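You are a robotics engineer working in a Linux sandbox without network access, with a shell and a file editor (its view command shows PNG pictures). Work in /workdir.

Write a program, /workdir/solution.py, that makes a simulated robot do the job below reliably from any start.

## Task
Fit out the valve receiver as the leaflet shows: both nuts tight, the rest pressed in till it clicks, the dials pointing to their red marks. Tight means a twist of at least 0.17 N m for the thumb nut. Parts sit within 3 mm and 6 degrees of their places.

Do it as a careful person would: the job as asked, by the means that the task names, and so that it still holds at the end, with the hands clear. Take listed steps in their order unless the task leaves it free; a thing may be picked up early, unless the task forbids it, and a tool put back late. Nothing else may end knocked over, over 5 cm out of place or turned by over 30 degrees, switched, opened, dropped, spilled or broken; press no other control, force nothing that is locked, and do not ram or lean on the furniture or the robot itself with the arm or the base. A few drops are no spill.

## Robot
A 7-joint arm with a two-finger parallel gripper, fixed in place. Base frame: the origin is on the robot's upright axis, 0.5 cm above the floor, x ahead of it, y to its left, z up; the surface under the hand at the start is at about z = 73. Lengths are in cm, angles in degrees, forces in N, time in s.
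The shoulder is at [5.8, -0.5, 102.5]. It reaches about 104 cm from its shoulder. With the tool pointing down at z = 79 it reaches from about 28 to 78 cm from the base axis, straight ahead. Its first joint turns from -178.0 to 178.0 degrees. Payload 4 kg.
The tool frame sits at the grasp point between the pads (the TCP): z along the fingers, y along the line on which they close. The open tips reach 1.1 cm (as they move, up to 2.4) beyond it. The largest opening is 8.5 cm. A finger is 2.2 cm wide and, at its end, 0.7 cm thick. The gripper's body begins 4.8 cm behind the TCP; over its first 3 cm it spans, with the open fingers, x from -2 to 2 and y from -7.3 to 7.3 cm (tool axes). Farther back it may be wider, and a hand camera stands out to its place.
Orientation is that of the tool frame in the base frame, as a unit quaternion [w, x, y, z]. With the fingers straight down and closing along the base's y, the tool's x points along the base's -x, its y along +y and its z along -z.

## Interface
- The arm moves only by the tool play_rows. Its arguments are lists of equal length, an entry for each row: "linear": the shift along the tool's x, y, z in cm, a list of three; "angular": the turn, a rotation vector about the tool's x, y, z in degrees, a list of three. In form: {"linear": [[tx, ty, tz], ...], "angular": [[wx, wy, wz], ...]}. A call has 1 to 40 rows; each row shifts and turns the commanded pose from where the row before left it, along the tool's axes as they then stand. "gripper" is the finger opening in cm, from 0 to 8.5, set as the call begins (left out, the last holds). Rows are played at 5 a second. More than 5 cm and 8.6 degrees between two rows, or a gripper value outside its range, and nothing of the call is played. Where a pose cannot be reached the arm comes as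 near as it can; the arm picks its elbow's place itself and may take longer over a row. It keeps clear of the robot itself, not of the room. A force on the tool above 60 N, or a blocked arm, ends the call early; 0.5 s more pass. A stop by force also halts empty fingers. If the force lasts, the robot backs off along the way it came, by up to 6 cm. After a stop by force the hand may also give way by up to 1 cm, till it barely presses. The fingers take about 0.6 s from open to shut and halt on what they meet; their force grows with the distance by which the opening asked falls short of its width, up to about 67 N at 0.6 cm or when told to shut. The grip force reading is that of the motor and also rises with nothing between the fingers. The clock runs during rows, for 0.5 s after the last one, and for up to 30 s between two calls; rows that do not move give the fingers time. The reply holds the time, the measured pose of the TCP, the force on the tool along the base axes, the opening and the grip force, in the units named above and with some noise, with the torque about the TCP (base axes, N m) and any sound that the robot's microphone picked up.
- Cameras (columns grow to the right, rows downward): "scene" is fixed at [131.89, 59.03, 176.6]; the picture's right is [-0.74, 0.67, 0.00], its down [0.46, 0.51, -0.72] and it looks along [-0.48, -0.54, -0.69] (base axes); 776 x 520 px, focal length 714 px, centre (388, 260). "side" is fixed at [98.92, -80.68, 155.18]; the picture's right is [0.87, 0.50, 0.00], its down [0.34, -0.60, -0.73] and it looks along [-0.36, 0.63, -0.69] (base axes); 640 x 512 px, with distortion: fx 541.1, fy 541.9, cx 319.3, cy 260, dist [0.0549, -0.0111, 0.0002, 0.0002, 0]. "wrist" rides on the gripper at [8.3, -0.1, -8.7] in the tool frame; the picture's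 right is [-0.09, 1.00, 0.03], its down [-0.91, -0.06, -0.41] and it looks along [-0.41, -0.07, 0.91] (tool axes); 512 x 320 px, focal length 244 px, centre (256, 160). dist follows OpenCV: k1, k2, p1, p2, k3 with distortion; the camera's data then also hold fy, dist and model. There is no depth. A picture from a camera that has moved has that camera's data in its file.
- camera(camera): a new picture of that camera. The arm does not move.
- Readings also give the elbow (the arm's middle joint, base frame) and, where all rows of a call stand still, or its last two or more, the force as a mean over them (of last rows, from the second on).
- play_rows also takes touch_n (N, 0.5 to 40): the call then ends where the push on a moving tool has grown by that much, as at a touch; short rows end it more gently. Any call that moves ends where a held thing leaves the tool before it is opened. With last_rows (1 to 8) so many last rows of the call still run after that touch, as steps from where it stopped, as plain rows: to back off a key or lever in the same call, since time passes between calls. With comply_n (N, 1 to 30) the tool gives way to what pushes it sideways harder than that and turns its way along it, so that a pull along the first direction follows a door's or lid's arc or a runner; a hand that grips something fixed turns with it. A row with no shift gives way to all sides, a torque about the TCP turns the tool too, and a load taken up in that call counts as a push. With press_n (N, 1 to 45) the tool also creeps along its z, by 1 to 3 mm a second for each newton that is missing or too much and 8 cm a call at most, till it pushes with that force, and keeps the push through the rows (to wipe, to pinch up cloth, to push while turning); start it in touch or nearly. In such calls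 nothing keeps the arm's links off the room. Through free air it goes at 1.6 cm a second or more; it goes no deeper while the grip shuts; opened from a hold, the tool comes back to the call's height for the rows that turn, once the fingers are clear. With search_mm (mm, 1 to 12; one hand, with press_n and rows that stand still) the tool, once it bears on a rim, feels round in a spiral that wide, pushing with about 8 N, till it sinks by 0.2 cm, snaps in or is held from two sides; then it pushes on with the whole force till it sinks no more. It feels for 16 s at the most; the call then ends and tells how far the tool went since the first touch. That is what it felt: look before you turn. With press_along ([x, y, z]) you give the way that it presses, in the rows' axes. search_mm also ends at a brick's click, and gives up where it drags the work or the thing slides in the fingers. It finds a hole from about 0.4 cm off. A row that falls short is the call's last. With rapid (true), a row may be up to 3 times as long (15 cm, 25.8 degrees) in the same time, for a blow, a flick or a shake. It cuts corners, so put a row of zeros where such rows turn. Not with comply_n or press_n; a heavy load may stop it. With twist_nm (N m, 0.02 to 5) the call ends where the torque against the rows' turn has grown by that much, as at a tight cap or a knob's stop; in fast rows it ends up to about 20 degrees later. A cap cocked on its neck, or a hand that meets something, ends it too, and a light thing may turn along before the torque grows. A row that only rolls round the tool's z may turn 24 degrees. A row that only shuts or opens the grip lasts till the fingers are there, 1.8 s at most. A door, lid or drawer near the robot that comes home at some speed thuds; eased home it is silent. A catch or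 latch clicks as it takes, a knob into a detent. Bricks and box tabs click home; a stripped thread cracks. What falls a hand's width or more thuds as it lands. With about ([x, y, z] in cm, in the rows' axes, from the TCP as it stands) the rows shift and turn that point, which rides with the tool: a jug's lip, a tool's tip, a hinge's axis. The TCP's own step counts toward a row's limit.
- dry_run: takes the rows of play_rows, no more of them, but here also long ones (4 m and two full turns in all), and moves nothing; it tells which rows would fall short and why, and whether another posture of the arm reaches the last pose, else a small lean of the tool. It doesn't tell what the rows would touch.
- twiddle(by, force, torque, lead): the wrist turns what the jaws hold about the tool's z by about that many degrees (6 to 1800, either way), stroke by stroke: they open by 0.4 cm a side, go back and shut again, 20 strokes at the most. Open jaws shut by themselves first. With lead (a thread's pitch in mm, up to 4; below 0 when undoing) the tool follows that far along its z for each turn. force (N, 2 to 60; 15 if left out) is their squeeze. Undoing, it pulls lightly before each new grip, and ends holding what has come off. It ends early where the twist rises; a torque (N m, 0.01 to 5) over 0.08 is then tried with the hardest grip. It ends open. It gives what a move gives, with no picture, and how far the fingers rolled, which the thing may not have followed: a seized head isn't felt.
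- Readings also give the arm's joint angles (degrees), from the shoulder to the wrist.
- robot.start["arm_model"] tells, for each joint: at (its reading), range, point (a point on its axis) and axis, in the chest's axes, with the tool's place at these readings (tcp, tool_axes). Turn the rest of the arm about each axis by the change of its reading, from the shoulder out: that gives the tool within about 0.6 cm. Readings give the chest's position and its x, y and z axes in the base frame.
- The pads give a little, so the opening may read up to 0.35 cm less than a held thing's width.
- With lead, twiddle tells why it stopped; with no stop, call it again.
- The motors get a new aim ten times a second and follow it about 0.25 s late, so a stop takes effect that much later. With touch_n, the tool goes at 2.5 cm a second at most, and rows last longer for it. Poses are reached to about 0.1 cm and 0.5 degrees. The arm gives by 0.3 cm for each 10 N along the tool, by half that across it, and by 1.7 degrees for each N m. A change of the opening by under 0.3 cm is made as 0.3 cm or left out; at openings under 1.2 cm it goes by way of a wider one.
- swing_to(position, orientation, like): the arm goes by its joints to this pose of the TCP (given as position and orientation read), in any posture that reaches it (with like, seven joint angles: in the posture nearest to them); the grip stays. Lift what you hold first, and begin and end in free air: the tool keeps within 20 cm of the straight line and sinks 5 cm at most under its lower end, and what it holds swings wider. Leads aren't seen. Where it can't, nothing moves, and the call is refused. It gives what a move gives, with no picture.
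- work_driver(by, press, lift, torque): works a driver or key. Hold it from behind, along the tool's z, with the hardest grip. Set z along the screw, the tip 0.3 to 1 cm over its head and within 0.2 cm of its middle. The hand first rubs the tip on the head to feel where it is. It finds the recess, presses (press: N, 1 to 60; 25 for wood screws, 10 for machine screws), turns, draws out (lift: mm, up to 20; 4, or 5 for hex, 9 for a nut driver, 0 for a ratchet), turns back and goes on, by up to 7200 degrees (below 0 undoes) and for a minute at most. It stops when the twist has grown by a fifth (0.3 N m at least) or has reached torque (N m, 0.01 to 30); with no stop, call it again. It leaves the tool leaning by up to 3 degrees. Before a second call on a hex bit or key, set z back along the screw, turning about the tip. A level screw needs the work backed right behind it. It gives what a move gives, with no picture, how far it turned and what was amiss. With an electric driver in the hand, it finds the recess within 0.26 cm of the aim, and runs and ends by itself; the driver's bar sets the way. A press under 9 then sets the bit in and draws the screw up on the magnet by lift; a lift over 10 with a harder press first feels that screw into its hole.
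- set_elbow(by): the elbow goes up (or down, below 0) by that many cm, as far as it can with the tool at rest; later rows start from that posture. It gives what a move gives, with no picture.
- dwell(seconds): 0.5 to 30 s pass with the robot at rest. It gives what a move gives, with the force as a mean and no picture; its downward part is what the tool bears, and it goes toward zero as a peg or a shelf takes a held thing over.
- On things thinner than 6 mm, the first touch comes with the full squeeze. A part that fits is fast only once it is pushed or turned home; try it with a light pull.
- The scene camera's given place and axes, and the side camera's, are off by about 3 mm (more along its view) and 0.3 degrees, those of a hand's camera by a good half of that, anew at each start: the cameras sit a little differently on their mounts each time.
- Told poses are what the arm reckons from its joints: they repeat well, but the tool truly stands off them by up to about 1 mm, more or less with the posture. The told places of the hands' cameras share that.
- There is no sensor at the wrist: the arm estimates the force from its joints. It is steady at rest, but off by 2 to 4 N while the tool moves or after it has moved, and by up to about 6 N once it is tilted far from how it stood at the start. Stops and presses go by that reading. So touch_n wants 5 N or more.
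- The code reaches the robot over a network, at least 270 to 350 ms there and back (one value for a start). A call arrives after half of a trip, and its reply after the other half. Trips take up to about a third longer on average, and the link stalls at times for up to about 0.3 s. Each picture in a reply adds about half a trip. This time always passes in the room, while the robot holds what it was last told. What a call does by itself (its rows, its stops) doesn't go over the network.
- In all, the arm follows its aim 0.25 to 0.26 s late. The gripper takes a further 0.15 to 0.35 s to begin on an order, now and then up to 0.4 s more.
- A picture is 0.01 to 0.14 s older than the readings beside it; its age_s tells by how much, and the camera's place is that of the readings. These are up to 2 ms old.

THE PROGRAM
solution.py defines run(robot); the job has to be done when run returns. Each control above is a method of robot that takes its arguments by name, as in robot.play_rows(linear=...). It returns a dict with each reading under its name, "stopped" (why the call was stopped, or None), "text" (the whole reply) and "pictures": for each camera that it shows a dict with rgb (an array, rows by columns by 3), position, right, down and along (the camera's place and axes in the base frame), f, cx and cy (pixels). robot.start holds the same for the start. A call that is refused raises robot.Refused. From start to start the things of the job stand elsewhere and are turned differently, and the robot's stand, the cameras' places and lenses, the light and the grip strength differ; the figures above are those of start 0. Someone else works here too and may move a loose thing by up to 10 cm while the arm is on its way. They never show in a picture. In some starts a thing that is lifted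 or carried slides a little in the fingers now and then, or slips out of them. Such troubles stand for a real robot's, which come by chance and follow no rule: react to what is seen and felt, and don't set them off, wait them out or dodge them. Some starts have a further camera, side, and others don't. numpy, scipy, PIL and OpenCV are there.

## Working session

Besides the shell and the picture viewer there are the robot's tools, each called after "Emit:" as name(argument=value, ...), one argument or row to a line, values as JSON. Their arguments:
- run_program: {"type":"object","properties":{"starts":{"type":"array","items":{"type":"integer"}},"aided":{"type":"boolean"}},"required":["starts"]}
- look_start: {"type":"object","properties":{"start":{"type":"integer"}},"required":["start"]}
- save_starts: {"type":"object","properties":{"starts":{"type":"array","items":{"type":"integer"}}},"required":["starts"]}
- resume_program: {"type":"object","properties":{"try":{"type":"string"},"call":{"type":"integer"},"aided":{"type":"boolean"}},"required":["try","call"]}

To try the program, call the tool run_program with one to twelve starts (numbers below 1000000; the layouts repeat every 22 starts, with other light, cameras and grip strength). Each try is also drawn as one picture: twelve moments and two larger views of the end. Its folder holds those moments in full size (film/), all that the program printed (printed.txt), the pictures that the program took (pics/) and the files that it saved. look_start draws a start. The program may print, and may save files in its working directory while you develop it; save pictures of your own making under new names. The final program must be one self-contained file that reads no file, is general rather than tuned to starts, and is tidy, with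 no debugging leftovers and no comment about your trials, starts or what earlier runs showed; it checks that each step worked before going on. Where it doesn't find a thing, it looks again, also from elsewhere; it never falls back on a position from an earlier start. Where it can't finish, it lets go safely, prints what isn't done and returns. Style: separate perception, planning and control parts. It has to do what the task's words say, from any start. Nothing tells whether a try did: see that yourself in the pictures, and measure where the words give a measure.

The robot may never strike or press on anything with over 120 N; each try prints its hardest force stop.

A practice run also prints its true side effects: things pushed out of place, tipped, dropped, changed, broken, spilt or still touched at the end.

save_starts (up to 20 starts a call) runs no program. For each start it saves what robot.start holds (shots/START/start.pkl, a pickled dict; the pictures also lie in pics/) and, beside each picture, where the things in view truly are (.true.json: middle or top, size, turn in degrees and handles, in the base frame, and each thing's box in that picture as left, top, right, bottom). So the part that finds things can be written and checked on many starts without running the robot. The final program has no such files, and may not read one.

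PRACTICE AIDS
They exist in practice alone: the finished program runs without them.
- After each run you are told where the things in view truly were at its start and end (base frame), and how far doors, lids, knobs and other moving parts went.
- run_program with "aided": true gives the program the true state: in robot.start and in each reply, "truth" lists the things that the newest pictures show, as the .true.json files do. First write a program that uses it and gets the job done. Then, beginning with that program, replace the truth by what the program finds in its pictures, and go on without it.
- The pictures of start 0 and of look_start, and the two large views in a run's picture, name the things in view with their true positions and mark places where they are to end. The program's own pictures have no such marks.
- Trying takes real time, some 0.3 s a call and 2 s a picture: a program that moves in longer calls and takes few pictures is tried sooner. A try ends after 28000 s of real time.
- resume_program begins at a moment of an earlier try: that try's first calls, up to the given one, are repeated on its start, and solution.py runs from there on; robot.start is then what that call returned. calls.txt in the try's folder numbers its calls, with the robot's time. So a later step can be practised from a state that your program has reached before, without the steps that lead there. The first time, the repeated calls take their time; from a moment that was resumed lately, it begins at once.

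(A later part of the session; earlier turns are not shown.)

```bash
cd /workdir && cat src/10_geometry.py src/20_models.py
```

```text
"""Fits out the valve receiver. Lengths are in cm, angles in degrees, forces in N."""
from contextlib import suppress
from copy import copy
from dataclasses import dataclass, field
from functools import cache, cached_property
from itertools import product
from operator import itemgetter

import cv2
import numpy as np
from scipy.ndimage import gaussian_filter
from scipy.spatial import ConvexHull, cKDTree
from scipy.spatial.transform import Rotation

cv2.setNumThreads(1)

# ======================================================================================
# Geometry
# ======================================================================================

X, Y, Z = np.eye(3)
first = itemgetter(0)


def norm(v):
    return np.linalg.norm(v, axis=-1)


def unit(v):
    return v / np.maximum(norm(v), 1e-9)[..., None]


def dot(a, b):
    return np.einsum("...i,...i->...", a, b)


def turn(vector):
    """The matrix (or matrices) of a rotation vector in degrees."""
    return Rotation.from_rotvec(vector, degrees=True).as_matrix()


def turn_vector(matrix):
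    return Rotation.from_matrix(matrix).as_rotvec(degrees=True)


def angle_between(a, b):
    return np.degrees(np.arccos(np.clip(dot(unit(a), unit(b)), -1, 1)))


def turn_onto(a, b):
    """The smallest rotation that takes direction a to direction b."""
    return turn(unit(np.cross(a, b)) * angle_between(a, b))


def heading(v):
    return np.degrees(np.arctan2(v[1], v[0]))


def level(angle):
    """The horizontal unit vector with this heading."""
    return turn(Z * angle)[:, 0]


def wrap(angle, period=360):
    return (angle + period / 2) % period - period / 2


def corners(bounds):
    """The eight corners of a box given by its lowest and highest one."""
    return np.array(list(product(*np.transpose(bounds))))


def spread_directions(count):
    """Unit vectors spread evenly over the sphere."""
    z = (2 * np.arange(count) + 1) / count - 1
    spin = np.arange(count) * np.pi * (3 - np.sqrt(5))
    return np.c_[np.sqrt(1 - z ** 2) * np.cos(spin), np.sqrt(1 - z ** 2) * np.sin(spin), z]


def even_picks(weights, count):
    """Indices drawn evenly in proportion to the weights."""
    total = np.cumsum(weights)
    return np.searchsorted(total, (np.arange(count) + 0.5) / count * total[-1])


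DIRECTIONS = spread_directions(160)
SKETCH = 60


class Pose:
    """A rigid placement with axes R and origin t; calling it places points."""

    def __init__(self, R=np.eye(3), t=(0, 0, 0)):
        self.R, self.t = np.asarray(R, float), np.asarray(t, float)

    def __call__(self, points):
        return points @ self.R.T + self.t

    def __matmul__(self, other):
        return type(other)(self.R @ other.R, self(other.t))

    @property
    def inverse(self):
        return Pose(self.R.T, -self.t @ self.R)

    @property
    def axis(self):
        return self.R[..., 2]

    def shifted(self, shift):
        return type(self)(self.R, self.t + shift)

    def turned(self, R, about):
        return Pose(R @ self.R, R @ (self.t - about) + about)


class Poses(Pose):
    """A row of placements."""

    def __call__(self, points):
        return np.float32(points) @ np.float32(self.R.swapaxes(1, 2)) + np.float32(self.t[:, None])

    def __getitem__(self, index):
        return (Poses if self.t[index].ndim > 1 else Pose)(self.R[index], self.t[index])

    @classmethod
    def of(cls, poses):
        return cls(np.vstack([pose.R.reshape(-1, 3, 3) for pose in poses]), np.vstack([pose.t for pose in poses]))


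class Solid:
    """A skin stretched over rings of vertices, with a material for each band between two."""

    def __init__(self, rings, materials):
        rings = np.asarray(rings, float)
        if isinstance(materials, str):
            materials = [materials] * (len(rings) - 1)
        ends = np.broadcast_to(rings.mean(1, keepdims=True), rings.shape)
        self.rings = np.concatenate([ends[:1], rings, ends[-1:]])
        self.materials = np.array([materials[0], *materials, materials[-1]])
        self.beside = np.roll(self.rings, -1, 1)
        across = np.cross(self.beside[1:] - self.rings[:-1], self.rings[1:] - self.beside[:-1])
        self.normals, self.areas = unit(across), norm(across) / 2
        self.bounds = np.array([rings.min((0, 1)), rings.max((0, 1))])
        self.flat = norm(ends[-1, 0] - ends[0, 0]) < 0.01

    def edges(self):
        """Both ends of each edge, the normals of the two faces there, and their materials."""
        V, N = self.rings, self.normals
        M = np.repeat(self.materials[:, None], V.shape[1], 1)
        around = V[1:-1], self.beside[1:-1], N[1:], N[:-1], M[1:], M[:-1]
        along = V[:-1], V[1:], np.roll(N, 1, 1), N, M, M
        return [np.concatenate([a.reshape(-1, *a.shape[2:]), b.reshape(-1, *b.shape[2:])])
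                for a, b in zip(around, along)]

    def skin(self, spacing):
        """Points spread evenly over the surface, with their normals and materials."""
        total = np.cumsum(self.areas)
        marks = np.arange(0.5, total[-1] / spacing ** 2) * spacing ** 2
        face = np.searchsorted(total, marks)
        band, side = np.unravel_index(face, self.areas.shape)
        u = ((total[face] - marks) / self.areas[band, side])[:, None]
        v = np.arange(len(face)) * 0.618034 % 1
        low, high = (norm(self.beside[band + k, side] - self.rings[band + k, side]) for k in (0, 1))
        v = (v * (low + high) / (low + np.sqrt(low ** 2 + v * (high ** 2 - low ** 2)) + 1e-9))[:, None]
        a, b = (self.rings[band + k, side] * u + self.beside[band + k, side] * (1 - u) for k in (0, 1))
        return a * (1 - v) + b * v, self.normals[band, side], self.materials[band]

    def convex_pieces(self):
        """For each band, the planes (normal, offset) that enclose it."""
        V = self.rings
        step = max(1, V.shape[1] // 12)
        for k in range(1, len(V) - 2):
            lids = [unit(np.cross(V[j, 1] - V[j, 0], V[j, 2] - V[j, 1])) for j in (k, k + 1)]
            if (V[k + 1].mean(0) - V[k].mean(0)) @ lids[0] > 0.05:
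                normals = np.vstack([self.normals[k, ::step], -lids[0], lids[1]])
                yield np.c_[normals, dot(normals, np.vstack([V[k, ::step], V[k, 0], V[k + 1, 0]]))]


def box(material, size, foot=(0, 0, 0), R=np.eye(3)):
    """A block that stands on the point foot."""
    outline = np.array([[1, 1, 0], [-1, 1, 0], [-1, -1, 0], [1, -1, 0]]) * np.array(size) / 2
    return Solid(Pose(R, foot)(np.array([outline, outline + Z * size[2]])), material)


def circle(radius, sides):
    angles = np.arange(sides) * 2 * np.pi / sides
    return np.c_[np.cos(angles), np.sin(angles), 0 * angles] * radius * (1 + 2.5 / sides ** 2)


def lathe(materials, profile, foot=(0, 0, 0), R=np.eye(3), sides=None):
    """A turned shape, from (radius, height) pairs going up."""
    sides = sides or (24 if max(radius for radius, _ in profile) > 0.5 else 12)
    return Solid(Pose(R, foot)(np.array([circle(r, sides) + Z * z for r, z in profile])), materials)


def disc(material, radius, centre, R=np.eye(3), sides=None):
    """A flat round mark or the mouth of a hole."""
    return lathe(material, [(radius, 0), (radius, 0.004)], centre, R, sides)


class Shape:
    """A rigid body made of solids: what a camera sees of it and what a hand may hit."""

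    def __init__(self, solids, scale=1.0, spacing=0.25):
        self.solids = [Solid(s.rings[1:-1] * scale, list(s.materials[1:-1])) for s in solids]
        self.scale, self.spacing = scale, spacing * scale
        self.vertices = np.vstack([s.rings.reshape(-1, 3) for s in self.solids])
        self.bounds = np.array([self.vertices.min(0), self.vertices.max(0)])
        self.middle = self.bounds.mean(0)
        self.radius = norm(self.vertices - self.middle).max()
        pieces = [piece for s in self.solids for piece in s.convex_pieces()]
        self.planes = np.vstack(pieces).astype(np.float32)
        self.first_planes = np.cumsum([0] + [len(piece) for piece in pieces[:-1]])
        self.edges = [np.concatenate(column) for column in zip(*(s.edges() for s in self.solids))]

    def skin(self, spacing):
        """Points on the surface, with their normals and materials; flat marks cover what they lie on."""
        points, normals, materials = map(np.concatenate, zip(*(s.skin(spacing) for s in self.solids)))
        keep = np.ones(len(points), bool)
        for mark in (s for s in self.solids if s.flat):
            middle = mark.bounds.mean(0)
            near = np.flatnonzero(norm(points - middle) < norm(mark.rings[1] - middle).max())
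            under = (np.abs(points[near] - middle) < mark.bounds[1] - middle + 0.08).all(1)
            keep[near[under & (materials[near] != mark.materials[0])]] = False
        return points[keep], normals[keep], materials[keep]

    @cached_property
    def cloud(self):
        return np.vstack([self.vertices] + [s.skin(self.spacing / 3)[0] for s in self.solids if not s.flat])

    @cached_property
    def patches(self):
        """For each of the DIRECTIONS, surface points that face it, and their materials.

        Small patches of a material get more than their share of the points.
        """
        points, normals, materials = self.skin(self.radius / 50)
        names = sorted(set(materials) - {"hole"})
        groups = [np.flatnonzero(materials == name) for name in names]
        chosen = np.concatenate([group[(np.arange(160) * 0.754878 % 1 * len(group)).astype(int)] for group in groups])
        labels = np.repeat(np.arange(len(names)), 160)
        shares = np.array([len(group) ** 0.6 for group in groups])[labels]
        points, picks = points[chosen], []
        for direction in DIRECTIONS:
            weights = shares * np.maximum(normals[chosen] @ direction, 0)
            weights[weights > 0] *= ~self.hides(points[weights > 0], direction * 1e3)
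            picks.append(even_picks(weights, 70))
        return points[picks].astype(np.float32), labels[picks], names

    @cached_property
    def sketches(self):
        """For each of the DIRECTIONS, the starts and then the ends of SKETCH pieces of the outline."""
        sketches = []
        for direction in DIRECTIONS:
            points, spans, _, crease = self.outline(direction * 1e3)
            pick = even_picks(norm(np.cross(spans, direction)) * np.where(crease, 0.3, 1), SKETCH)
            sketches.append(np.vstack([points[pick], points[pick] + spans[pick]]))
        return np.array(sketches, np.float32)

    @cached_property
    def hulls(self):
        """Clouds of vertices whose convex hulls make up the body."""
        return [s.rings[k:k + 3].reshape(-1, 3) for s in self.solids if not s.flat
                for k in range(1, len(s.rings) - 2, 2)]

    def holds(self, points, margin=0.0):
        """Whether each point lies in the body, or within the margin of it."""
        outside = points @ self.planes[:, :3].T - self.planes[:, 3]
        return np.maximum.reduceat(outside, self.first_planes, 1).min(1) < margin

    def hides(self, points, eye):
        """Whether the body lies between each point and the eye."""
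        depth = self.planes[:, 3] - 0.015 - points.astype(np.float32) @ self.planes[:, :3].T
        rate = (eye - points).astype(np.float32) @ self.planes[:, :3].T
        crossing = depth / np.where(rate == 0, 1e-9, rate)
        enter = np.maximum.reduceat(np.where(rate < 0, crossing, 0), self.first_planes, 1)
        leave = np.minimum.reduceat(np.where(rate >= 0, crossing, 1), self.first_planes, 1)
        return (enter < leave).any(1)

    def outline(self, eye):
        """Short pieces of the edges seen from the eye: middles, spans and the material left of each."""
        start, end, left, right, left_material, right_material = self.edges
        sees_left, sees_right = dot(left, eye - start) > 0, dot(right, eye - start) > 0
        marked = (left_material != right_material) | (dot(left, right) < 0.6)
        shown = np.flatnonzero((sees_left != sees_right) | (sees_left & marked))
        counts = np.ceil(norm(end[shown] - start[shown]) / self.spacing - 0.037).astype(int)
        edge = np.repeat(shown, counts)
        rank = np.arange(len(edge)) - np.repeat(np.cumsum(counts) - counts, counts)
        spans = (end[edge] - start[edge]) / np.repeat(counts, counts)[:, None]
        points = start[edge] + spans * (rank[:, None] + 0.5)
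        spans *= np.where(sees_left[edge], 1, -1)[:, None]
        materials = np.where(sees_left, left_material, right_material)[edge]
        crease = (sees_left & sees_right & (left_material == right_material))[edge]
        seen = ~self.hides(points, eye)
        return points[seen], spans[seen], materials[seen], crease[seen]

# ======================================================================================
# What the hand, the cabinet and the parts look like
# ======================================================================================

# The ranges of hue, saturation and value in which each material shows.
ANY_HUE = (0, 360)
COLOURS = {
    "amber": [((27, 50), (0.55, 1), (0.5, 1))],
    "beech": [((22, 55), (0.2, 0.6), (0.4, 1))],
    "black": [((-20, 70), (0, 0.58), (0, 0.38)), (ANY_HUE, (0, 0.25), (0, 0.38)), (ANY_HUE, (0, 1), (0, 0.08))],
    "blue": [((206, 235), (0.35, 0.9), (0.3, 1))],
    "brass": [((25, 55), (0.6, 1), (0.25, 1)), ((30, 65), (0.25, 1), (0.8, 1)),
              (ANY_HUE, (0, 0.4), (0.98, 1))],
    "brown": [((0, 29), (0.45, 0.95), (0.12, 0.48))],
    "gold": [((33, 56), (0.55, 0.95), (0.4, 1))],
    "green": [((92, 145), (0.33, 0.8), (0.15, 0.85))],
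    "maroon": [((-12, 18), (0.52, 1), (0.2, 0.78))],
    "mirror": [((-20, 70), (0, 0.6), (0, 0.26)), (ANY_HUE, (0, 0.25), (0, 0.35)), (ANY_HUE, (0, 1), (0, 0.15))],
    "orange": [((15, 40), (0.55, 1), (0.5, 1)), ((12, 30), (0.42, 1), (0.85, 1))],
    "purple": [((250, 325), (0.2, 1), (0.1, 1))],
    "red": [((-12, 15), (0.6, 1), (0.35, 1))],
    "silver": [(ANY_HUE, (0, 0.18), (0.3, 1))],
    "steel": [(ANY_HUE, (0, 0.4), (0.22, 1))],
    "table": [((10, 62), (0.2, 0.85), (0.4, 1))],
    "teal": [((150, 202), (0.3, 0.85), (0.2, 0.9))],
    "walnut": [((10, 50), (0.3, 0.9), (0.1, 0.6))],
    "white": [(ANY_HUE, (0, 0.3), (0.5, 1))],
    "yellow": [((22, 45), (0.48, 0.88), (0.3, 0.9))],
}


def tip_reach(opening):
    """How far the finger tips stand beyond the TCP."""
    return np.sqrt(33.05 - (opening / 2 - 0.57) ** 2) - 3.3


def finger_blocks(opening):
    """Both fingers as boxes (low corner, high corner) in the tool frame."""
    side, tip = opening / 2, tip_reach(opening)
    one = np.array([[[-1.1, side, tip - 3.8], [1.1, side + 0.8, tip]],
                    [[-0.7, side, tip - 3.8], [0.7, side + 1.35, tip - 0.7]],
                    [[-1.35, side + 0.3, tip - 6.0], [1.35, side + 1.9, tip - 3.7]],
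                    [[-1.35, side + 0.3, tip - 6.2], [1.35, side + 3.1, tip - 4.4]]])
    return np.concatenate([one, np.sort(one * [1, -1, 1], 1)])


def body_blocks(opening):
    """The rest of the hand: finger links, housing, cable box, wrist camera and the arm's own camera."""
    side, tip = opening / 2, tip_reach(opening)
    blocks = [(-2, 2, side + 1.4, -8, tip - 4.6), (-1.4, 1.4, 0.55 * side + 5, -8, tip - 6.2),
              (-2, 2, 0.25 * side + 6.2, -10.5, -5.6), (-3.7, 3.7, 2.2, -17, -6.6), (-2.9, 2.9, 3.9, -17, -6.6),
              (-6.5, 0, 2.1, -13, -8), (0, 10.5, 2.0, -13.5, -7.6), (0, 7.3, 4.6, -19, -13.8)]
    return np.array([[[x0, -half, z0], [x1, half, z1]] for x0, x1, half, z0, z1 in blocks])


def pad_solids(opening):
    """The pads, each a rubber sheet on a plate with rounded tip corners."""
    outline = np.array([[1.1, -3.75], [1.1, -0.3], [1.0, -0.1], [0.8, 0], [-0.8, 0], [-1.0, -0.1],
                        [-1.1, -0.3], [-1.1, -3.75]]) + [0, tip_reach(opening)]
    rings = np.array([np.c_[outline, np.full(8, opening / 2 + depth)] for depth in (0, 0.12, 0.72)])
    return [Solid(rings @ np.c_[-side * X, Z, side * Y].T, ["black", "steel"]) for side in (1, -1)]


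ONE_PIN = [(0, 0)]
TWO_PINS = [(-0.8, 0), (0.8, 0)]
FOUR_PINS = list(product((-0.6, 0.6), repeat=2))


def pins(pattern):
    return [lathe("steel", [(0.08, -1.0), (0.15, -0.8), (0.15, 0)], (x, y, 0)) for x, y in pattern]


def socket(material, size, x, y, pattern, bore):
    return [box(material, (*size, 1.2), (x, y, 0))] + [disc("hole", bore, (x + a, y + b, 1.2)) for a, b in pattern]


def square_socket(material, side, height, x, y):
    return [box(material, (side, side, height), (x, y, 0)), box("hole", (1.24, 1.24, 0.004), (x, y, height))]


def cabinet_solids():
    solids = [box("black", (29.3, 15.35, 0.3), (0, 0, -0.3)), box("walnut", (29.9, 15.9, 5.0), (0, 0, -5.3))]
    for x in (-5.5, 0, 5.5):
        solids += socket("white", (3.26, 3.26), x, 5, FOUR_PINS, 0.17)
    for x, y in ((-2.8, 0.6), (2.8, 0.6), (-11.6, 6), (-11.6, 2)):
        solids += socket("white", (3.26, 1.66), x, y, TWO_PINS, 0.17)
    solids += socket("brass", (1.8, 1.8), 7.2, -4.4, ONE_PIN, 0.17) + square_socket("brass", 3.02, 1.7, -12, -2.8)
    for x in (-5.2, 1.8):
        solids += [lathe("brass", [(0.82, 0), (0.82, 0.2)], (x, -4.4, 0)),
                   lathe("brass", [(0.28, 0.2), (0.28, 1.4)], (x, -4.4, 0))]
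    solids += [lathe("brass", [(0.25, 0), (0.25, 1.7)], (12, y, 0)) for y in (-5, 5)]
    return solids + [disc("brass", 0.26, (x, y, 0.08)) for x in (-14.1, 14.1) for y in (-7.1, 7.1)]


def board_solids():
    solids = [box("teal", (71.8, 23.5, 0.8), (0, 0, -0.8)), box("beech", (0.6, 1.8, 4.2), (25.35, 7.2, 0))]
    for x in (-32.75, -26.05, -19.35):
        solids += socket("beech", (3, 3), x, 7, FOUR_PINS, 0.2)
    for x, y in ((-32.15, -6.8), (-25.75, -6.8), (-31.45, 0), (-21.95, 0)):
        solids += socket("beech", (3, 1.8), x, y, TWO_PINS, 0.2)
    solids += socket("beech", (1.6, 1.6), -19.45, -6.8, ONE_PIN, 0.2)
    return solids + square_socket("beech", 2.6, 1.5, 19.95, 7.2)


def leaflet_solids():
    return [box("white", (42, 0.1, 29.7), (0, 0, 0.3), turn(X * -30))]


def valve_solids(colour):
    profile = [(1.3, 0), (1.3, 2.15), (1.38, 2.7), (1.8, 4.6), (1.75, 5.58), (1.53, 6.3), (0.99, 7.05), (0.25, 7.45)]
    return [lathe(["brown"] + [colour] * 3 + ["mirror"] * 3, profile)] + pins(FOUR_PINS)


def coil_solids(colour, radius):
    ring = lathe(colour, [(radius, -0.7), (radius, 0.7)], (0, 0, radius + 1), turn(X * 90), 32)
    eyes = [disc("hole", radius - 1.25, (0, -0.7 * side, radius + 1), turn(X * 90 * side)) for side in (1, -1)]
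    return [ring, box("brown", (2.9, 1.4, 1.25))] + eyes + pins(TWO_PINS)


def condenser_solids():
    def ring(x, y, bevel, z):
        half = np.array([[x, y - bevel, z], [x - bevel, y, z], [bevel - x, y, z], [-x, y - bevel, z]])
        return np.vstack([half, half * [-1, -1, 1]])

    rings = [ring(1.24, 0.55, 0.01, 0), ring(1.38, 0.69, 0.14, 0.14), ring(1.38, 0.69, 0.14, 2.45), ring(1.24, 0.55, 0.01, 2.59)]
    return [Solid(rings, "blue")] + pins(TWO_PINS)


def pilot_solids():
    profile = [(0.7, 0), (0.7, 1.27), (0.8, 1.86), (0.6, 2.55), (0.25, 2.77)]
    return [lathe(["brass"] + ["amber"] * 3, profile)] + pins(ONE_PIN)


def nut_solids():
    return [lathe("brass", [(0.75, 0), (0.75, 0.5), (1.21, 0.63), (1.21, 1.78)]),
            disc("hole", 0.22, (0, 0, 1.78)), disc("hole", 0.22, (0, 0, 0), turn(X * 180))]


def dial_solids():
    return [lathe("brown", [(2.48, 0), (2.48, 0.12), (1.35, 0.5), (1.15, 2.12)], sides=32),
            box("white", (1.15, 0.27, 0.004), (0.54, 0, 2.17)),
            box("white", (1.05, 0.27, 0.004), (1.98, 0, 0.45), turn(Y * 10))]


def transformer_solids():
    return [box("steel", (2.6, 12.38, 0.36)), box("black", (4.12, 1.74, 3.82), (0, 0, 0.36)),
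            box("yellow", (2.74, 3.14, 2.05), (0, 0, 1.26))] + [disc("hole", 0.28, (0, y, 0.36)) for y in (-5, 5)]


def horn_solids():
    """The horn's mouth opens along +x; each station is (x, z, bend, radius)."""
    stations = [(0, 1.4, 0, 0.71), (0, 3, 2, 0.71), (0.18, 4.3, 20, 0.81), (0.76, 5.4, 45, 0.93),
                (1.45, 5.83, 60, 1.09), (2.4, 6.16, 72, 1.36), (3.6, 6.28, 86, 1.88), (4.5, 6.27, 90, 2.51),
                (5.3, 6.27, 90, 3.64), (5.41, 6.27, 90, 3.87), (5.52, 6.27, 90, 3.9), (5.53, 6.27, 90, 3.8)]
    rings = [Pose(turn(Y * bend), (x, 0, z))(circle(radius, 24)) for x, z, bend, radius in stations]
    neck = Solid(rings, ["maroon"] * 8 + ["brass"] * 2 + ["maroon"])
    return [neck, lathe("brass", [(1.08, 0), (1.08, 1.4)]), box("brass", (1.16, 1.16, 1.2), (0, 0, -1.2))]


@dataclass
class Pinch:
    """A place where the pads can hold a part, and the lines along which they get a firm hold there."""
    point: np.ndarray
    axes: list = None     # None for any line across a round part
    cost: float = 0.0     # infinite where the hold is only good enough for moving the part


@dataclass(eq=False)
class Kind:
    """A sort of part. Its frame has z up when it is fitted, and its origin where it meets its seat."""
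    name: str
    solids: list
    cues: list        # the materials that give it away
    period: int       # the turn about z that leaves it the same; 0 for any
    rests: list       # turns from upright into the ways it may lie
    twins: list       # turns about its body's middle that leave it looking much the same
    pinches: list
    depth: float = 1.0    # how far it goes into or onto its seat
    lever: float = 0.8    # how far its pins or holes stand from its axis

    @property
    def is_round(self):
        return all(pinch.axes is None for pinch in self.pinches)


def valve(colour):
    return Kind(f"{colour} valve", valve_solids(colour), [colour, "mirror"], 90, [X * 82],
                [Z * a for a in range(-36, 46, 9) if a], [Pinch(Z * 4.9), Pinch(Z * 1.2, None, 1.0)])


def coil(colour, radius):
    return Kind(f"{colour} coil", coil_solids(colour, radius), [colour], 180, [X * 90, Y * 80], [],
                [Pinch(Z * 2 * radius, [Y]), Pinch(np.array([radius - 1, 0, radius + 1.5]), [Y], 1.2),
                 Pinch(Z * (radius + 1), [X], 0.3),
                 Pinch(Z * (radius + 1), [turn(Y * a) @ X for a in (-20, 20)], 1.0)])


TRANSFORMER = Kind("transformer", transformer_solids(), ["black", "yellow"], 180, [Y * 90, X * 38], [],
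                   [Pinch(Z * 3.0, [X]), Pinch(Z * 2.5, [Y], 0.2)], 1.7, 5)
NUT = Kind("thumb nut", nut_solids(), ["brass"], 0, [X * 90], [X * 180], [Pinch(Z * 1.3)], 1.3, 0)
CONDENSER = Kind("condenser", condenser_solids(), ["blue"], 180, [X * 90], [Y * 90, Y * 180, Y * 270],
                 [Pinch(Z * 1.6, [X, Y])])
DIAL = Kind("dial", dial_solids(), ["brown"], 360, [X * 180, X * 125], [Z * a for a in range(12, 360, 12)],
            [Pinch(Z * 1.75)], 1.2, 0)
PILOT = Kind("pilot light", pilot_solids(), ["amber"], 0, [X * 88], [X * 180], [Pinch(Z * 1.5)], 1.0, 0)
HORN = Kind("horn", horn_solids(), ["maroon"], 360,
            [Y * 90] + [turn_vector(turn(X * 75 * side) @ turn(Z * 15 * side)) for side in (1, -1)], [],
            [Pinch(Z * 0.9), Pinch(Z * 3.0, None, 0.5), Pinch(np.array([0.4, 0, 5.0]), [Y], np.inf),
             Pinch(np.array([5.4, 0, 6.27]), [turn(X * a) @ Y for a in range(0, 180, 15)], np.inf)], 1.2)
ORANGE_COIL, GREEN_COIL = coil("orange", 2.1), coil("green", 2.7)
VALVES = RED_VALVE, GOLD_VALVE, SILVER_VALVE = valve("red"), valve("gold"), valve("silver")

# The leaflet's steps in order; for each part its seat (x, y, z, turn) on the cabinet.
STEPS = [
    [(TRANSFORMER, (12, 0, 0, 0))],
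    [(NUT, (12, 5, 0.4, 0)), (NUT, (12, -5, 0.4, 0))],
    [(CONDENSER, (-2.8, 0.6, 1.2, 0)), (CONDENSER, (2.8, 0.6, 1.2, 0))],
    [(DIAL, (-5.2, -4.4, 0.2, 90)), (DIAL, (1.8, -4.4, 0.2, 90))],
    [(PILOT, (7.2, -4.4, 1.2, 0))],
    [(ORANGE_COIL, (-11.6, 2, 1.2, 0)), (GREEN_COIL, (-11.6, 6, 1.2, 0))],
    [(GOLD_VALVE, (0, 5, 1.2, 0)), (RED_VALVE, (-5.5, 5, 1.2, 0)), (SILVER_VALVE, (5.5, 5, 1.2, 0))],
    [(HORN, (-12, -2.8, 1.7, -90))],
]

# The holders on the board in which parts can stand: which kinds they take, and their seats.
HOLDERS = [
    *[(VALVES, (x, 7, 1.2)) for x in (-32.75, -26.05, -19.35)],
    *[((CONDENSER, ORANGE_COIL, GREEN_COIL), (x, y, 1.2))
      for x, y in ((-32.15, -6.8), (-25.75, -6.8), (-31.45, 0), (-21.95, 0))],
    ((PILOT,), (-19.45, -6.8, 1.2)),
    ((HORN,), (19.95, 7.2, 1.5)),
]
```

```bash
cd /workdir && cat src/30_vision.py
```

```text
# ======================================================================================
# Perception: pictures, and the fitting of shapes to them
# ======================================================================================


@dataclass
class Mount:
    """The wrist camera's pose in the tool frame, as told and as calibrated."""
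    told: Pose
    true: Pose


class View:
    """One picture together with the pose of its camera."""

    def __init__(self, picture, mount=None, opening=None):
        axes = Rotation.from_matrix(np.c_[picture["right"], picture["down"], picture["along"]])
        self.camera = Pose(axes.as_matrix(), picture["position"])
        self.opening = opening
        if mount:
            self.tool = self.camera @ mount.told.inverse
            self.camera = self.tool @ mount.true
        self.rgb = np.ascontiguousarray(picture["rgb"], np.uint8)
        self.focal = picture["f"]
        self.centre = np.array([picture["cx"], picture["cy"]]) - 0.5
        self.size = np.array(self.rgb.shape[1::-1])
        self.votes = {}

    def from_tool(self):
        """The same picture with the tool frame as its world."""
        view = copy(self)
        view.camera, view.tool = self.tool.inverse @ self.camera, Pose()
        return view

    def project(self, points):
        local = self.camera.inverse(points)
        return self.centre + self.focal * local[..., :2] / np.maximum(local[..., 2:], 1.0)

    def on_plane(self, pixels, height):
        """Where the rays through these pixels meet a level plane."""
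        rays = np.c_[(pixels - self.centre) / self.focal, np.ones(len(pixels))] @ self.camera.R.T
        return self.camera.t + rays * (height - self.camera.t[2]) / np.minimum(rays[:, 2:], -1e-3)

    def shows(self, points, border=3):
        """Whether points lie in the picture and not behind the fingers."""
        pixels = self.project(points)
        shown = ((pixels >= border) & (pixels < self.size - 1 - border)).all(-1)
        if self.opening is not None:
            between = np.abs(self.tool.inverse(points)[..., 1]) < self.opening / 2 - 0.1
            column, row = np.moveaxis(np.clip(pixels, 0, self.size - 1).astype(int), -1, 0)
            shown &= between | ~self.finger_mask[row, column]
        return shown

    def shadow(self, clouds):
        """The pixels covered by the convex hulls of these clouds of points."""
        mask = np.zeros(self.rgb.shape[:2], np.uint8)
        for cloud in clouds:
            if (self.camera.inverse(cloud)[:, 2] > 1).any():
                cv2.fillConvexPoly(mask, cv2.convexHull(self.project(cloud).astype(np.int32)), 1)
        return mask

    @cached_property
    def finger_mask(self):
        blocks = [] if self.opening is None else finger_blocks(self.opening)
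        return cv2.dilate(self.shadow(self.tool(corners(block)) for block in blocks), np.ones((7, 7))) > 0

    def uncovered(self, bodies, within=None):
        """Which cells of a map of votes show neither these placed shapes nor the fingers."""
        free = (self.shadow(pose(cloud) for shape, pose in bodies for cloud in shape.hulls) == 0) & ~self.finger_mask
        return np.pad(free if within is None else free & (self.shadow([within]) > 0), 1)

    @cached_property
    def tones(self):
        """Lightness and two colour differences, scaled so that equal steps are equally telling."""
        red, green, blue = np.moveaxis((self.rgb.astype(np.float32) / 255 + 0.02) ** 0.75, -1, 0)
        tones = np.dstack([(red + green + blue) / 3, red - green, 0.7 * ((red + green) / 2 - blue)])
        return cv2.GaussianBlur(tones, (0, 0), 0.6)

    @cached_property
    def hsv(self):
        return cv2.split(cv2.cvtColor(cv2.GaussianBlur(self.rgb, (0, 0), 0.7), cv2.COLOR_RGB2HSV_FULL))

    @cached_property
    def table(self):
        """For each pixel, from 0 to 100, whether it has the wood colour that rules the picture's middle."""
        hue, saturation, value = (channel.astype(np.float32) for channel in self.hsv)
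        chroma = np.dstack(cv2.polarToCart(saturation, hue * np.float32(np.pi / 128)))
        row, column = np.nonzero(cv2.erode(self.likeness("table") * ~self.finger_mask, np.ones((15, 15))) > 0.5)
        if len(row) < 4000:
            return np.zeros(hue.shape, np.uint8)
        pick = even_picks(np.exp(-0.5 * (norm(np.c_[column, row] - self.centre) / 80) ** 2), 2000)
        samples, bright = chroma[row[pick], column[pick]], value[row[pick], column[pick]]
        near = norm(samples - np.median(samples, 0)) < 40
        for _ in range(4):
            distance = norm(samples - samples[near].mean(0))
            near = distance <= max(20, np.percentile(distance, 20))
        whiten = np.linalg.cholesky(np.linalg.inv(np.cov(samples[near].T) + 16 * np.eye(2))).astype(np.float32)
        alike = np.clip(2.2 - norm((chroma - samples[near].mean(0)) @ whiten) / 2, 0, 1)
        return (100 * alike * np.interp(value / np.median(bright[near]), [0.3, 0.55, 1.15, 1.4], [0, 1, 1, 0])).astype(np.uint8)

    @cached_property
    def edge_votes(self):
        """For eight directions and each pixel, from 0 to 100, whether an edge runs that way close by."""
        across, down = (cv2.Sobel(self.tones, -1, *order, scale=1 / 8) for order in ((1, 0), (0, 1)))
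        xx, yy, xy = dot(across, across), dot(down, down), dot(across, down)
        votes = []
        for angle in np.arange(8) * np.pi / 4:
            bias = float(np.cos(angle)) * (yy - xx) / 2 - float(np.sin(angle)) * xy
            strength = np.maximum(np.sqrt(np.abs((xx + yy) / 2 + bias)) - np.sqrt(np.abs((xx + yy) / 2 - bias)) - 0.006, 0)
            clarity = cv2.GaussianBlur(100 * strength / (strength + 0.03), (0, 0), 0.7)
            votes.append(np.pad(np.where(self.finger_mask, 0, clarity).astype(np.uint8), 1))
        return np.array(votes)

    def likeness(self, material):
        """For each pixel, from 0 to 1, whether it has this material's colour."""
        steps, best = np.arange(256, dtype=np.float32), 0
        for hue, saturation, value in COLOURS[material]:
            beyond = [(np.abs(wrap(steps * 360 / 256 - sum(hue) / 2)) - (hue[1] - hue[0]) / 2) / 8]
            beyond += [np.maximum(low - steps / 255, steps / 255 - high) / 0.12 for low, high in (saturation, value)]
            h, s, v = (cv2.LUT(channel, np.clip(1 - excess, 0, 1)) for channel, excess in zip(self.hsv, beyond))
            best = np.maximum(best, h * s * v)
        return best

    def vote(self, material):
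        """For each pixel, from -100 to 100, whether it speaks for this material; 0 where nothing is seen."""
        if material not in self.votes:
            vote = cv2.GaussianBlur(self.likeness(material) * (200 - self.table * np.float32(1.2)) - 100, (0, 0), 0.8)
            self.votes[material] = np.pad(np.where(self.finger_mask, 0, vote).astype(np.int8), 1)
        return self.votes[material]

    def cells(self, pixels):
        """The rows and columns of pixels in a map of votes."""
        return tuple(np.clip(pixels[..., k] + 1.5, 0, self.size[k] + 1).astype(int) for k in (1, 0))

    def nearest_edges(self, pixels, normals, reach):
        """Along each normal, the distance to the most likely edge and how clear it is (0 to 1)."""
        step = max(0.5, reach / 6)
        offsets = np.arange(-14, 15) * step
        lines = pixels[:, None] + normals[:, None] * offsets[:, None]
        aside = normals[:, None, ::-1] * [0.6, -0.6]
        one, other = (cv2.remap(self.tones, (lines + shift).astype(np.float32), None, cv2.INTER_CUBIC,
                                borderMode=cv2.BORDER_REPLICATE) for shift in (aside, -aside))
        middle = (one + other) / 2
        slope = norm(middle[:, 2:] - middle[:, :-2]) / min(2 * step, 2.0)
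        skew = norm(one - other)[:, 2:-2] / 1.2
        before, here, after = slope[:, :-2], slope[:, 1:-1], slope[:, 2:]
        strength = np.maximum(here - 1.5 * skew - 0.002, 0) * ((here >= before) & (here > after))
        clarity = strength / (strength + 0.02)
        best = np.argmax(clarity * np.exp(-0.5 * (offsets[2:-2] / reach) ** 2), 1)
        pick = np.arange(len(best)), best
        bend = np.minimum(before[pick] + after[pick] - 2 * here[pick], -1e-9)
        return offsets[best + 2] + step * np.clip((before[pick] - after[pick]) / (2 * bend), -1, 1), clarity[pick]


class Tracing:
    """The edges of a shape that one view should show, and their match with the picture."""

    def __init__(self, shape, pose, view, screens=()):
        points, spans, materials, crease = shape.outline(pose.inverse(view.camera.t))
        keep = view.shows(pose(points))
        for screen, placed in screens:
            keep &= ~screen.hides(placed.inverse(pose(points)), placed.inverse(view.camera.t))
        self.view, self.points, self.spans = view, points[keep], spans[keep]
        self.materials, self.share = materials[keep], keep.sum() / (len(keep) + 1e-9)
        self.trust = np.where(crease[keep], 0.4, 1.0)

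    def match(self, pose, reach):
        """Pixel distances to the picture's edges, their change with a shift, lengths and clarity."""
        view, placed = self.view, pose(self.points)
        pixels = view.project(placed)
        along = view.project(pose(self.points + self.spans)) - pixels
        normals = unit(along)[:, ::-1] * [-1, 1]
        misses, clarity = view.nearest_edges(pixels, normals, reach)
        local = view.camera.inverse(placed)
        inward = -dot(normals, local[:, :2]) / local[:, 2]
        rates = np.c_[normals, inward] @ view.camera.R.T * view.focal / local[:, 2:]
        return misses, rates, np.minimum(norm(along), 6) * self.trust, clarity

    def evidence(self, pose):
        """How much more of the outline lies on edges than chance gives, relative to its rim's length."""
        misses, _, lengths, clarity = self.match(pose, 1.5)
        pixels = self.view.project(pose(self.points))
        crowding = np.maximum(1 - norm(pixels[:, None] - pixels) / 3, 0) @ lengths / np.maximum(lengths, 3)
        rim = cv2.arcLength(cv2.convexHull(pixels.astype(np.float32)), True)
        return lengths / np.maximum(crowding, 1) @ (clarity / (1 + (misses / 1.2) ** 2) ** 2 - 0.2) / (rim + 5)

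    def contrast(self, pose):
        """From -1 to 1, how well each material's colour ends where its outline does."""
        pixels = self.view.project(pose(self.points))
        along = self.view.project(pose(self.points + self.spans)) - pixels
        outward, total = unit(along)[:, ::-1] * [-2, 2], 0.0
        lengths = norm(along) * (self.trust == 1) * (self.materials != "hole")
        for material in set(self.materials) - {"hole"}:
            vote, own = self.view.vote(material), self.materials == material
            inner, outer = (vote[self.view.cells(pixels[own] + side * outward[own])] / 200 for side in (-1, 1))
            total += lengths[own] @ (inner - outer)
        return total / (lengths.sum() + 5)


@dataclass
class Fit:
    """A fitted pose, the share of edges that the pictures bear out, and what stays uncertain."""
    pose: Pose
    support: float
    doubt: np.ndarray
    growth: float


def fit_edges(shape, pose, views, doubt, reaches=(5, 4, 3, 2, 1.5, 1.2), screens=(), frame=None):
    """Moves a shape until its edges lie on those in the views.

    doubt is how far the given pose may be off: shifts along and turns about the axes of frame
    (the shape's own if left out) and, if given, its relative size. reaches are search widths in pixels.
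    """
    frame = frame or Pose(pose.R, pose(shape.middle))
    prior = np.diag(np.r_[doubt, 1e-5][:7] ** -2.0)
    moved, information, support = np.zeros(7), prior, 0.0
    for reach in reaches:
        tracings = [t for t in (Tracing(shape, pose, view, screens) for view in views) if len(t.points)]
        if not tracings:
            break
        grown = Pose(pose.R * (1 + moved[6]), pose.t)
        misses, rates, lengths, clarity = map(np.concatenate, zip(*(t.match(grown, reach) for t in tracings)))
        points = grown(np.vstack([t.points for t in tracings]))
        slopes = np.c_[rates @ frame.R, np.radians(np.cross(points - frame.t, rates) @ frame.R),
                       dot(rates, points - pose.t)]
        step = np.zeros(7)
        for width in np.geomspace(1.5 * reach, max(0.4 * reach, 0.8), 5):
            agreement = clarity / (1 + ((misses - slopes @ step) / width) ** 2) ** 2
            weighted = slopes.T * (lengths * agreement / width ** 2)
            information = weighted @ slopes + prior
            step = np.linalg.solve(information, weighted @ misses - prior @ moved)
        moved += step
        pose = pose.turned(turn(frame.R @ step[3:6]), frame.t).shifted(frame.R @ step[:3])
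        frame = frame.shifted(frame.R @ step[:3])
        support = lengths @ agreement / (lengths.sum() + 10)
    return Fit(pose, support, np.sqrt(np.diag(np.linalg.inv(information)))[:6], 1 + moved[6])


def rough_scores(shape, rotations, middles, views):
    """How well the views' colours (-1 to 1) and edges (0 to 1) suit a shape, for many placements."""
    points, labels, names = shape.patches
    colours, edges = np.zeros((2, len(middles)))
    for view in views:
        side = np.argmax(np.einsum("kij,ki->kj", rotations, view.camera.t - middles) @ DIRECTIONS.T, 1)
        turned = (np.swapaxes(rotations, 1, 2) @ view.camera.R).astype(np.float32)
        origins = view.camera.inverse(middles - rotations @ shape.middle).astype(np.float32)
        local = np.concatenate([shape.sketches[side], points[side]], 1) @ turned + origins[:, None]
        pixels = view.centre + view.focal * local[..., :2] / np.maximum(local[..., 2:], 0.1)
        starts, ends, inner = np.split(pixels, [SKETCH, 2 * SKETCH], 1)
        colours += np.array([view.vote(name) for name in names])[(labels[side], *view.cells(inner))].mean(1)
        run = np.rint(np.arctan2(*(ends - starts).T[::-1]).T * 8 / np.pi).astype(int) % 8
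        edges += view.edge_votes[(run, *view.cells(starts))].mean(1)
    return np.array([colours, edges]) / 100 / max(len(views), 1)


def fit_roughly(shape, seeds, views, shift, angle, give_up=-1.0):
    """The best score near the seed poses and its pose, by a narrowing random search."""
    random = np.random.default_rng(0)
    rotations, middles = np.array([seed.R for seed in seeds]), np.array([seed(shape.middle) for seed in seeds])
    heights = middles[:, 2]
    for spread, survivors in zip(0.72 ** np.arange(7), (12, 8, 5, 3, 2, 1, 1)):
        brood = max(150 // len(middles), 3)
        parents = np.repeat(np.arange(len(middles)), brood)
        noise = random.normal(size=(len(parents), 6)) * spread * (np.arange(len(parents)) % brood > 0)[:, None]
        rotations = turn(noise[:, 3:] * angle) @ rotations[parents]
        middles, heights = middles[parents] + noise[:, :3] * shift, heights[parents]
        scores = [0.5, 1] @ rough_scores(shape, rotations, middles, views) - 0.03 * (middles[:, 2] - heights) ** 2
        best = scores.reshape(-1, brood).argmax(1) + np.arange(0, len(parents), brood)
        best = best[np.argsort(-scores[best])[:survivors]]
        rotations, middles, heights = rotations[best], middles[best], heights[best]
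        if scores[best[0]] < give_up:
            break
    return scores[best[0]], Pose(rotations[0], middles[0]) @ Pose(t=-shape.middle)


ROLLS = np.arange(-45, 45)


def pin_marks(shape, pose, view):
    """For each of the ROLLS about its axis, by how much a valve's pins cover pixels unlike those round them."""
    def covered(clouds):
        mask = np.zeros((96, 96), np.uint8)
        for cloud in clouds:
            cv2.fillConvexPoly(mask, cv2.convexHull(np.int32(16 * (zoom * view.project(cloud) + offset))), 1, shift=4)
        return mask

    body, *prongs = (solid.rings.reshape(-1, 3) for solid in shape.solids)
    middle = pose(-0.4 * Z)
    zoom = 24 * view.camera.inverse(middle)[2] / view.focal
    offset = 48 - zoom * view.project(middle)
    tones, shown = (cv2.warpAffine(image, np.c_[zoom * np.eye(2), offset], (96, 96))
                    for image in (view.tones, np.float32(~view.finger_mask)))
    masks = np.array([covered(pose(prong @ R.T) for prong in prongs) for R in turn(np.outer(ROLLS, Z))])
    swept = masks.max(0) * (shown > 0.9)
    if pose.inverse(view.camera.t)[2] > 0:
        swept *= 1 - covered([pose(body)])
    border = cv2.dilate(swept, np.ones((9, 9))) > cv2.dilate(swept, np.ones((5, 5)))
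    if swept.sum() < 100:
        return np.zeros(len(ROLLS))
    features = np.dstack([tones, *np.mgrid[:96, :96] * 0.0006])
    distances = cKDTree(features[border]).query(features[swept > 0], [8])[0][:, 0]
    strange = distances / (distances + 0.06)
    votes = np.zeros((96, 96), np.float32)
    votes[swept > 0] = (strange - np.percentile(strange, [15, 85]).mean()) / 100
    return np.max([np.tensordot(masks, np.roll(votes, shift, (0, 1))) - 0.004 * dot(shift, shift)
                   for shift in product(range(-3, 4), repeat=2)], 0)


def fit_roll(shape, pose, views, trust=0.0):
    """A valve's pose, turned about its axis to where the views show its pins; trust speaks for the given turn."""
    marks = -np.minimum((ROLLS / 15) ** 2, trust + 0.001)
    for view in views:
        marks += pin_marks(shape, fit_edges(shape, pose, [view], [0.1, 0.1, 0.1, 1, 1, 0.001], (2, 1.5, 1.2)).pose, view)
    return pose @ Pose(turn(Z * ROLLS[marks.argmax()]))


def calibrate_mount(told, pictures, opening):
    """The wrist camera's true pose in the tool frame, from where its pictures show the pads."""
    view = View(pictures[0])
    view.camera = told
    view.rgb = np.sqrt(255 * np.mean([picture["rgb"] for picture in pictures], 0))
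    pads = Shape(pad_solids(opening))
    fits = [fit_edges(pads, Pose(t=shift), [view], [0.3] * 3 + [0.17] * 3, (6, 5, 4, 3, 2, 1.5, 1),
                      frame=Pose(t=told.t)) for shift in product((-0.2, 0.2), repeat=3)]
    return Mount(told, max(fits, key=lambda fit: fit.support).pose.inverse @ told)
```

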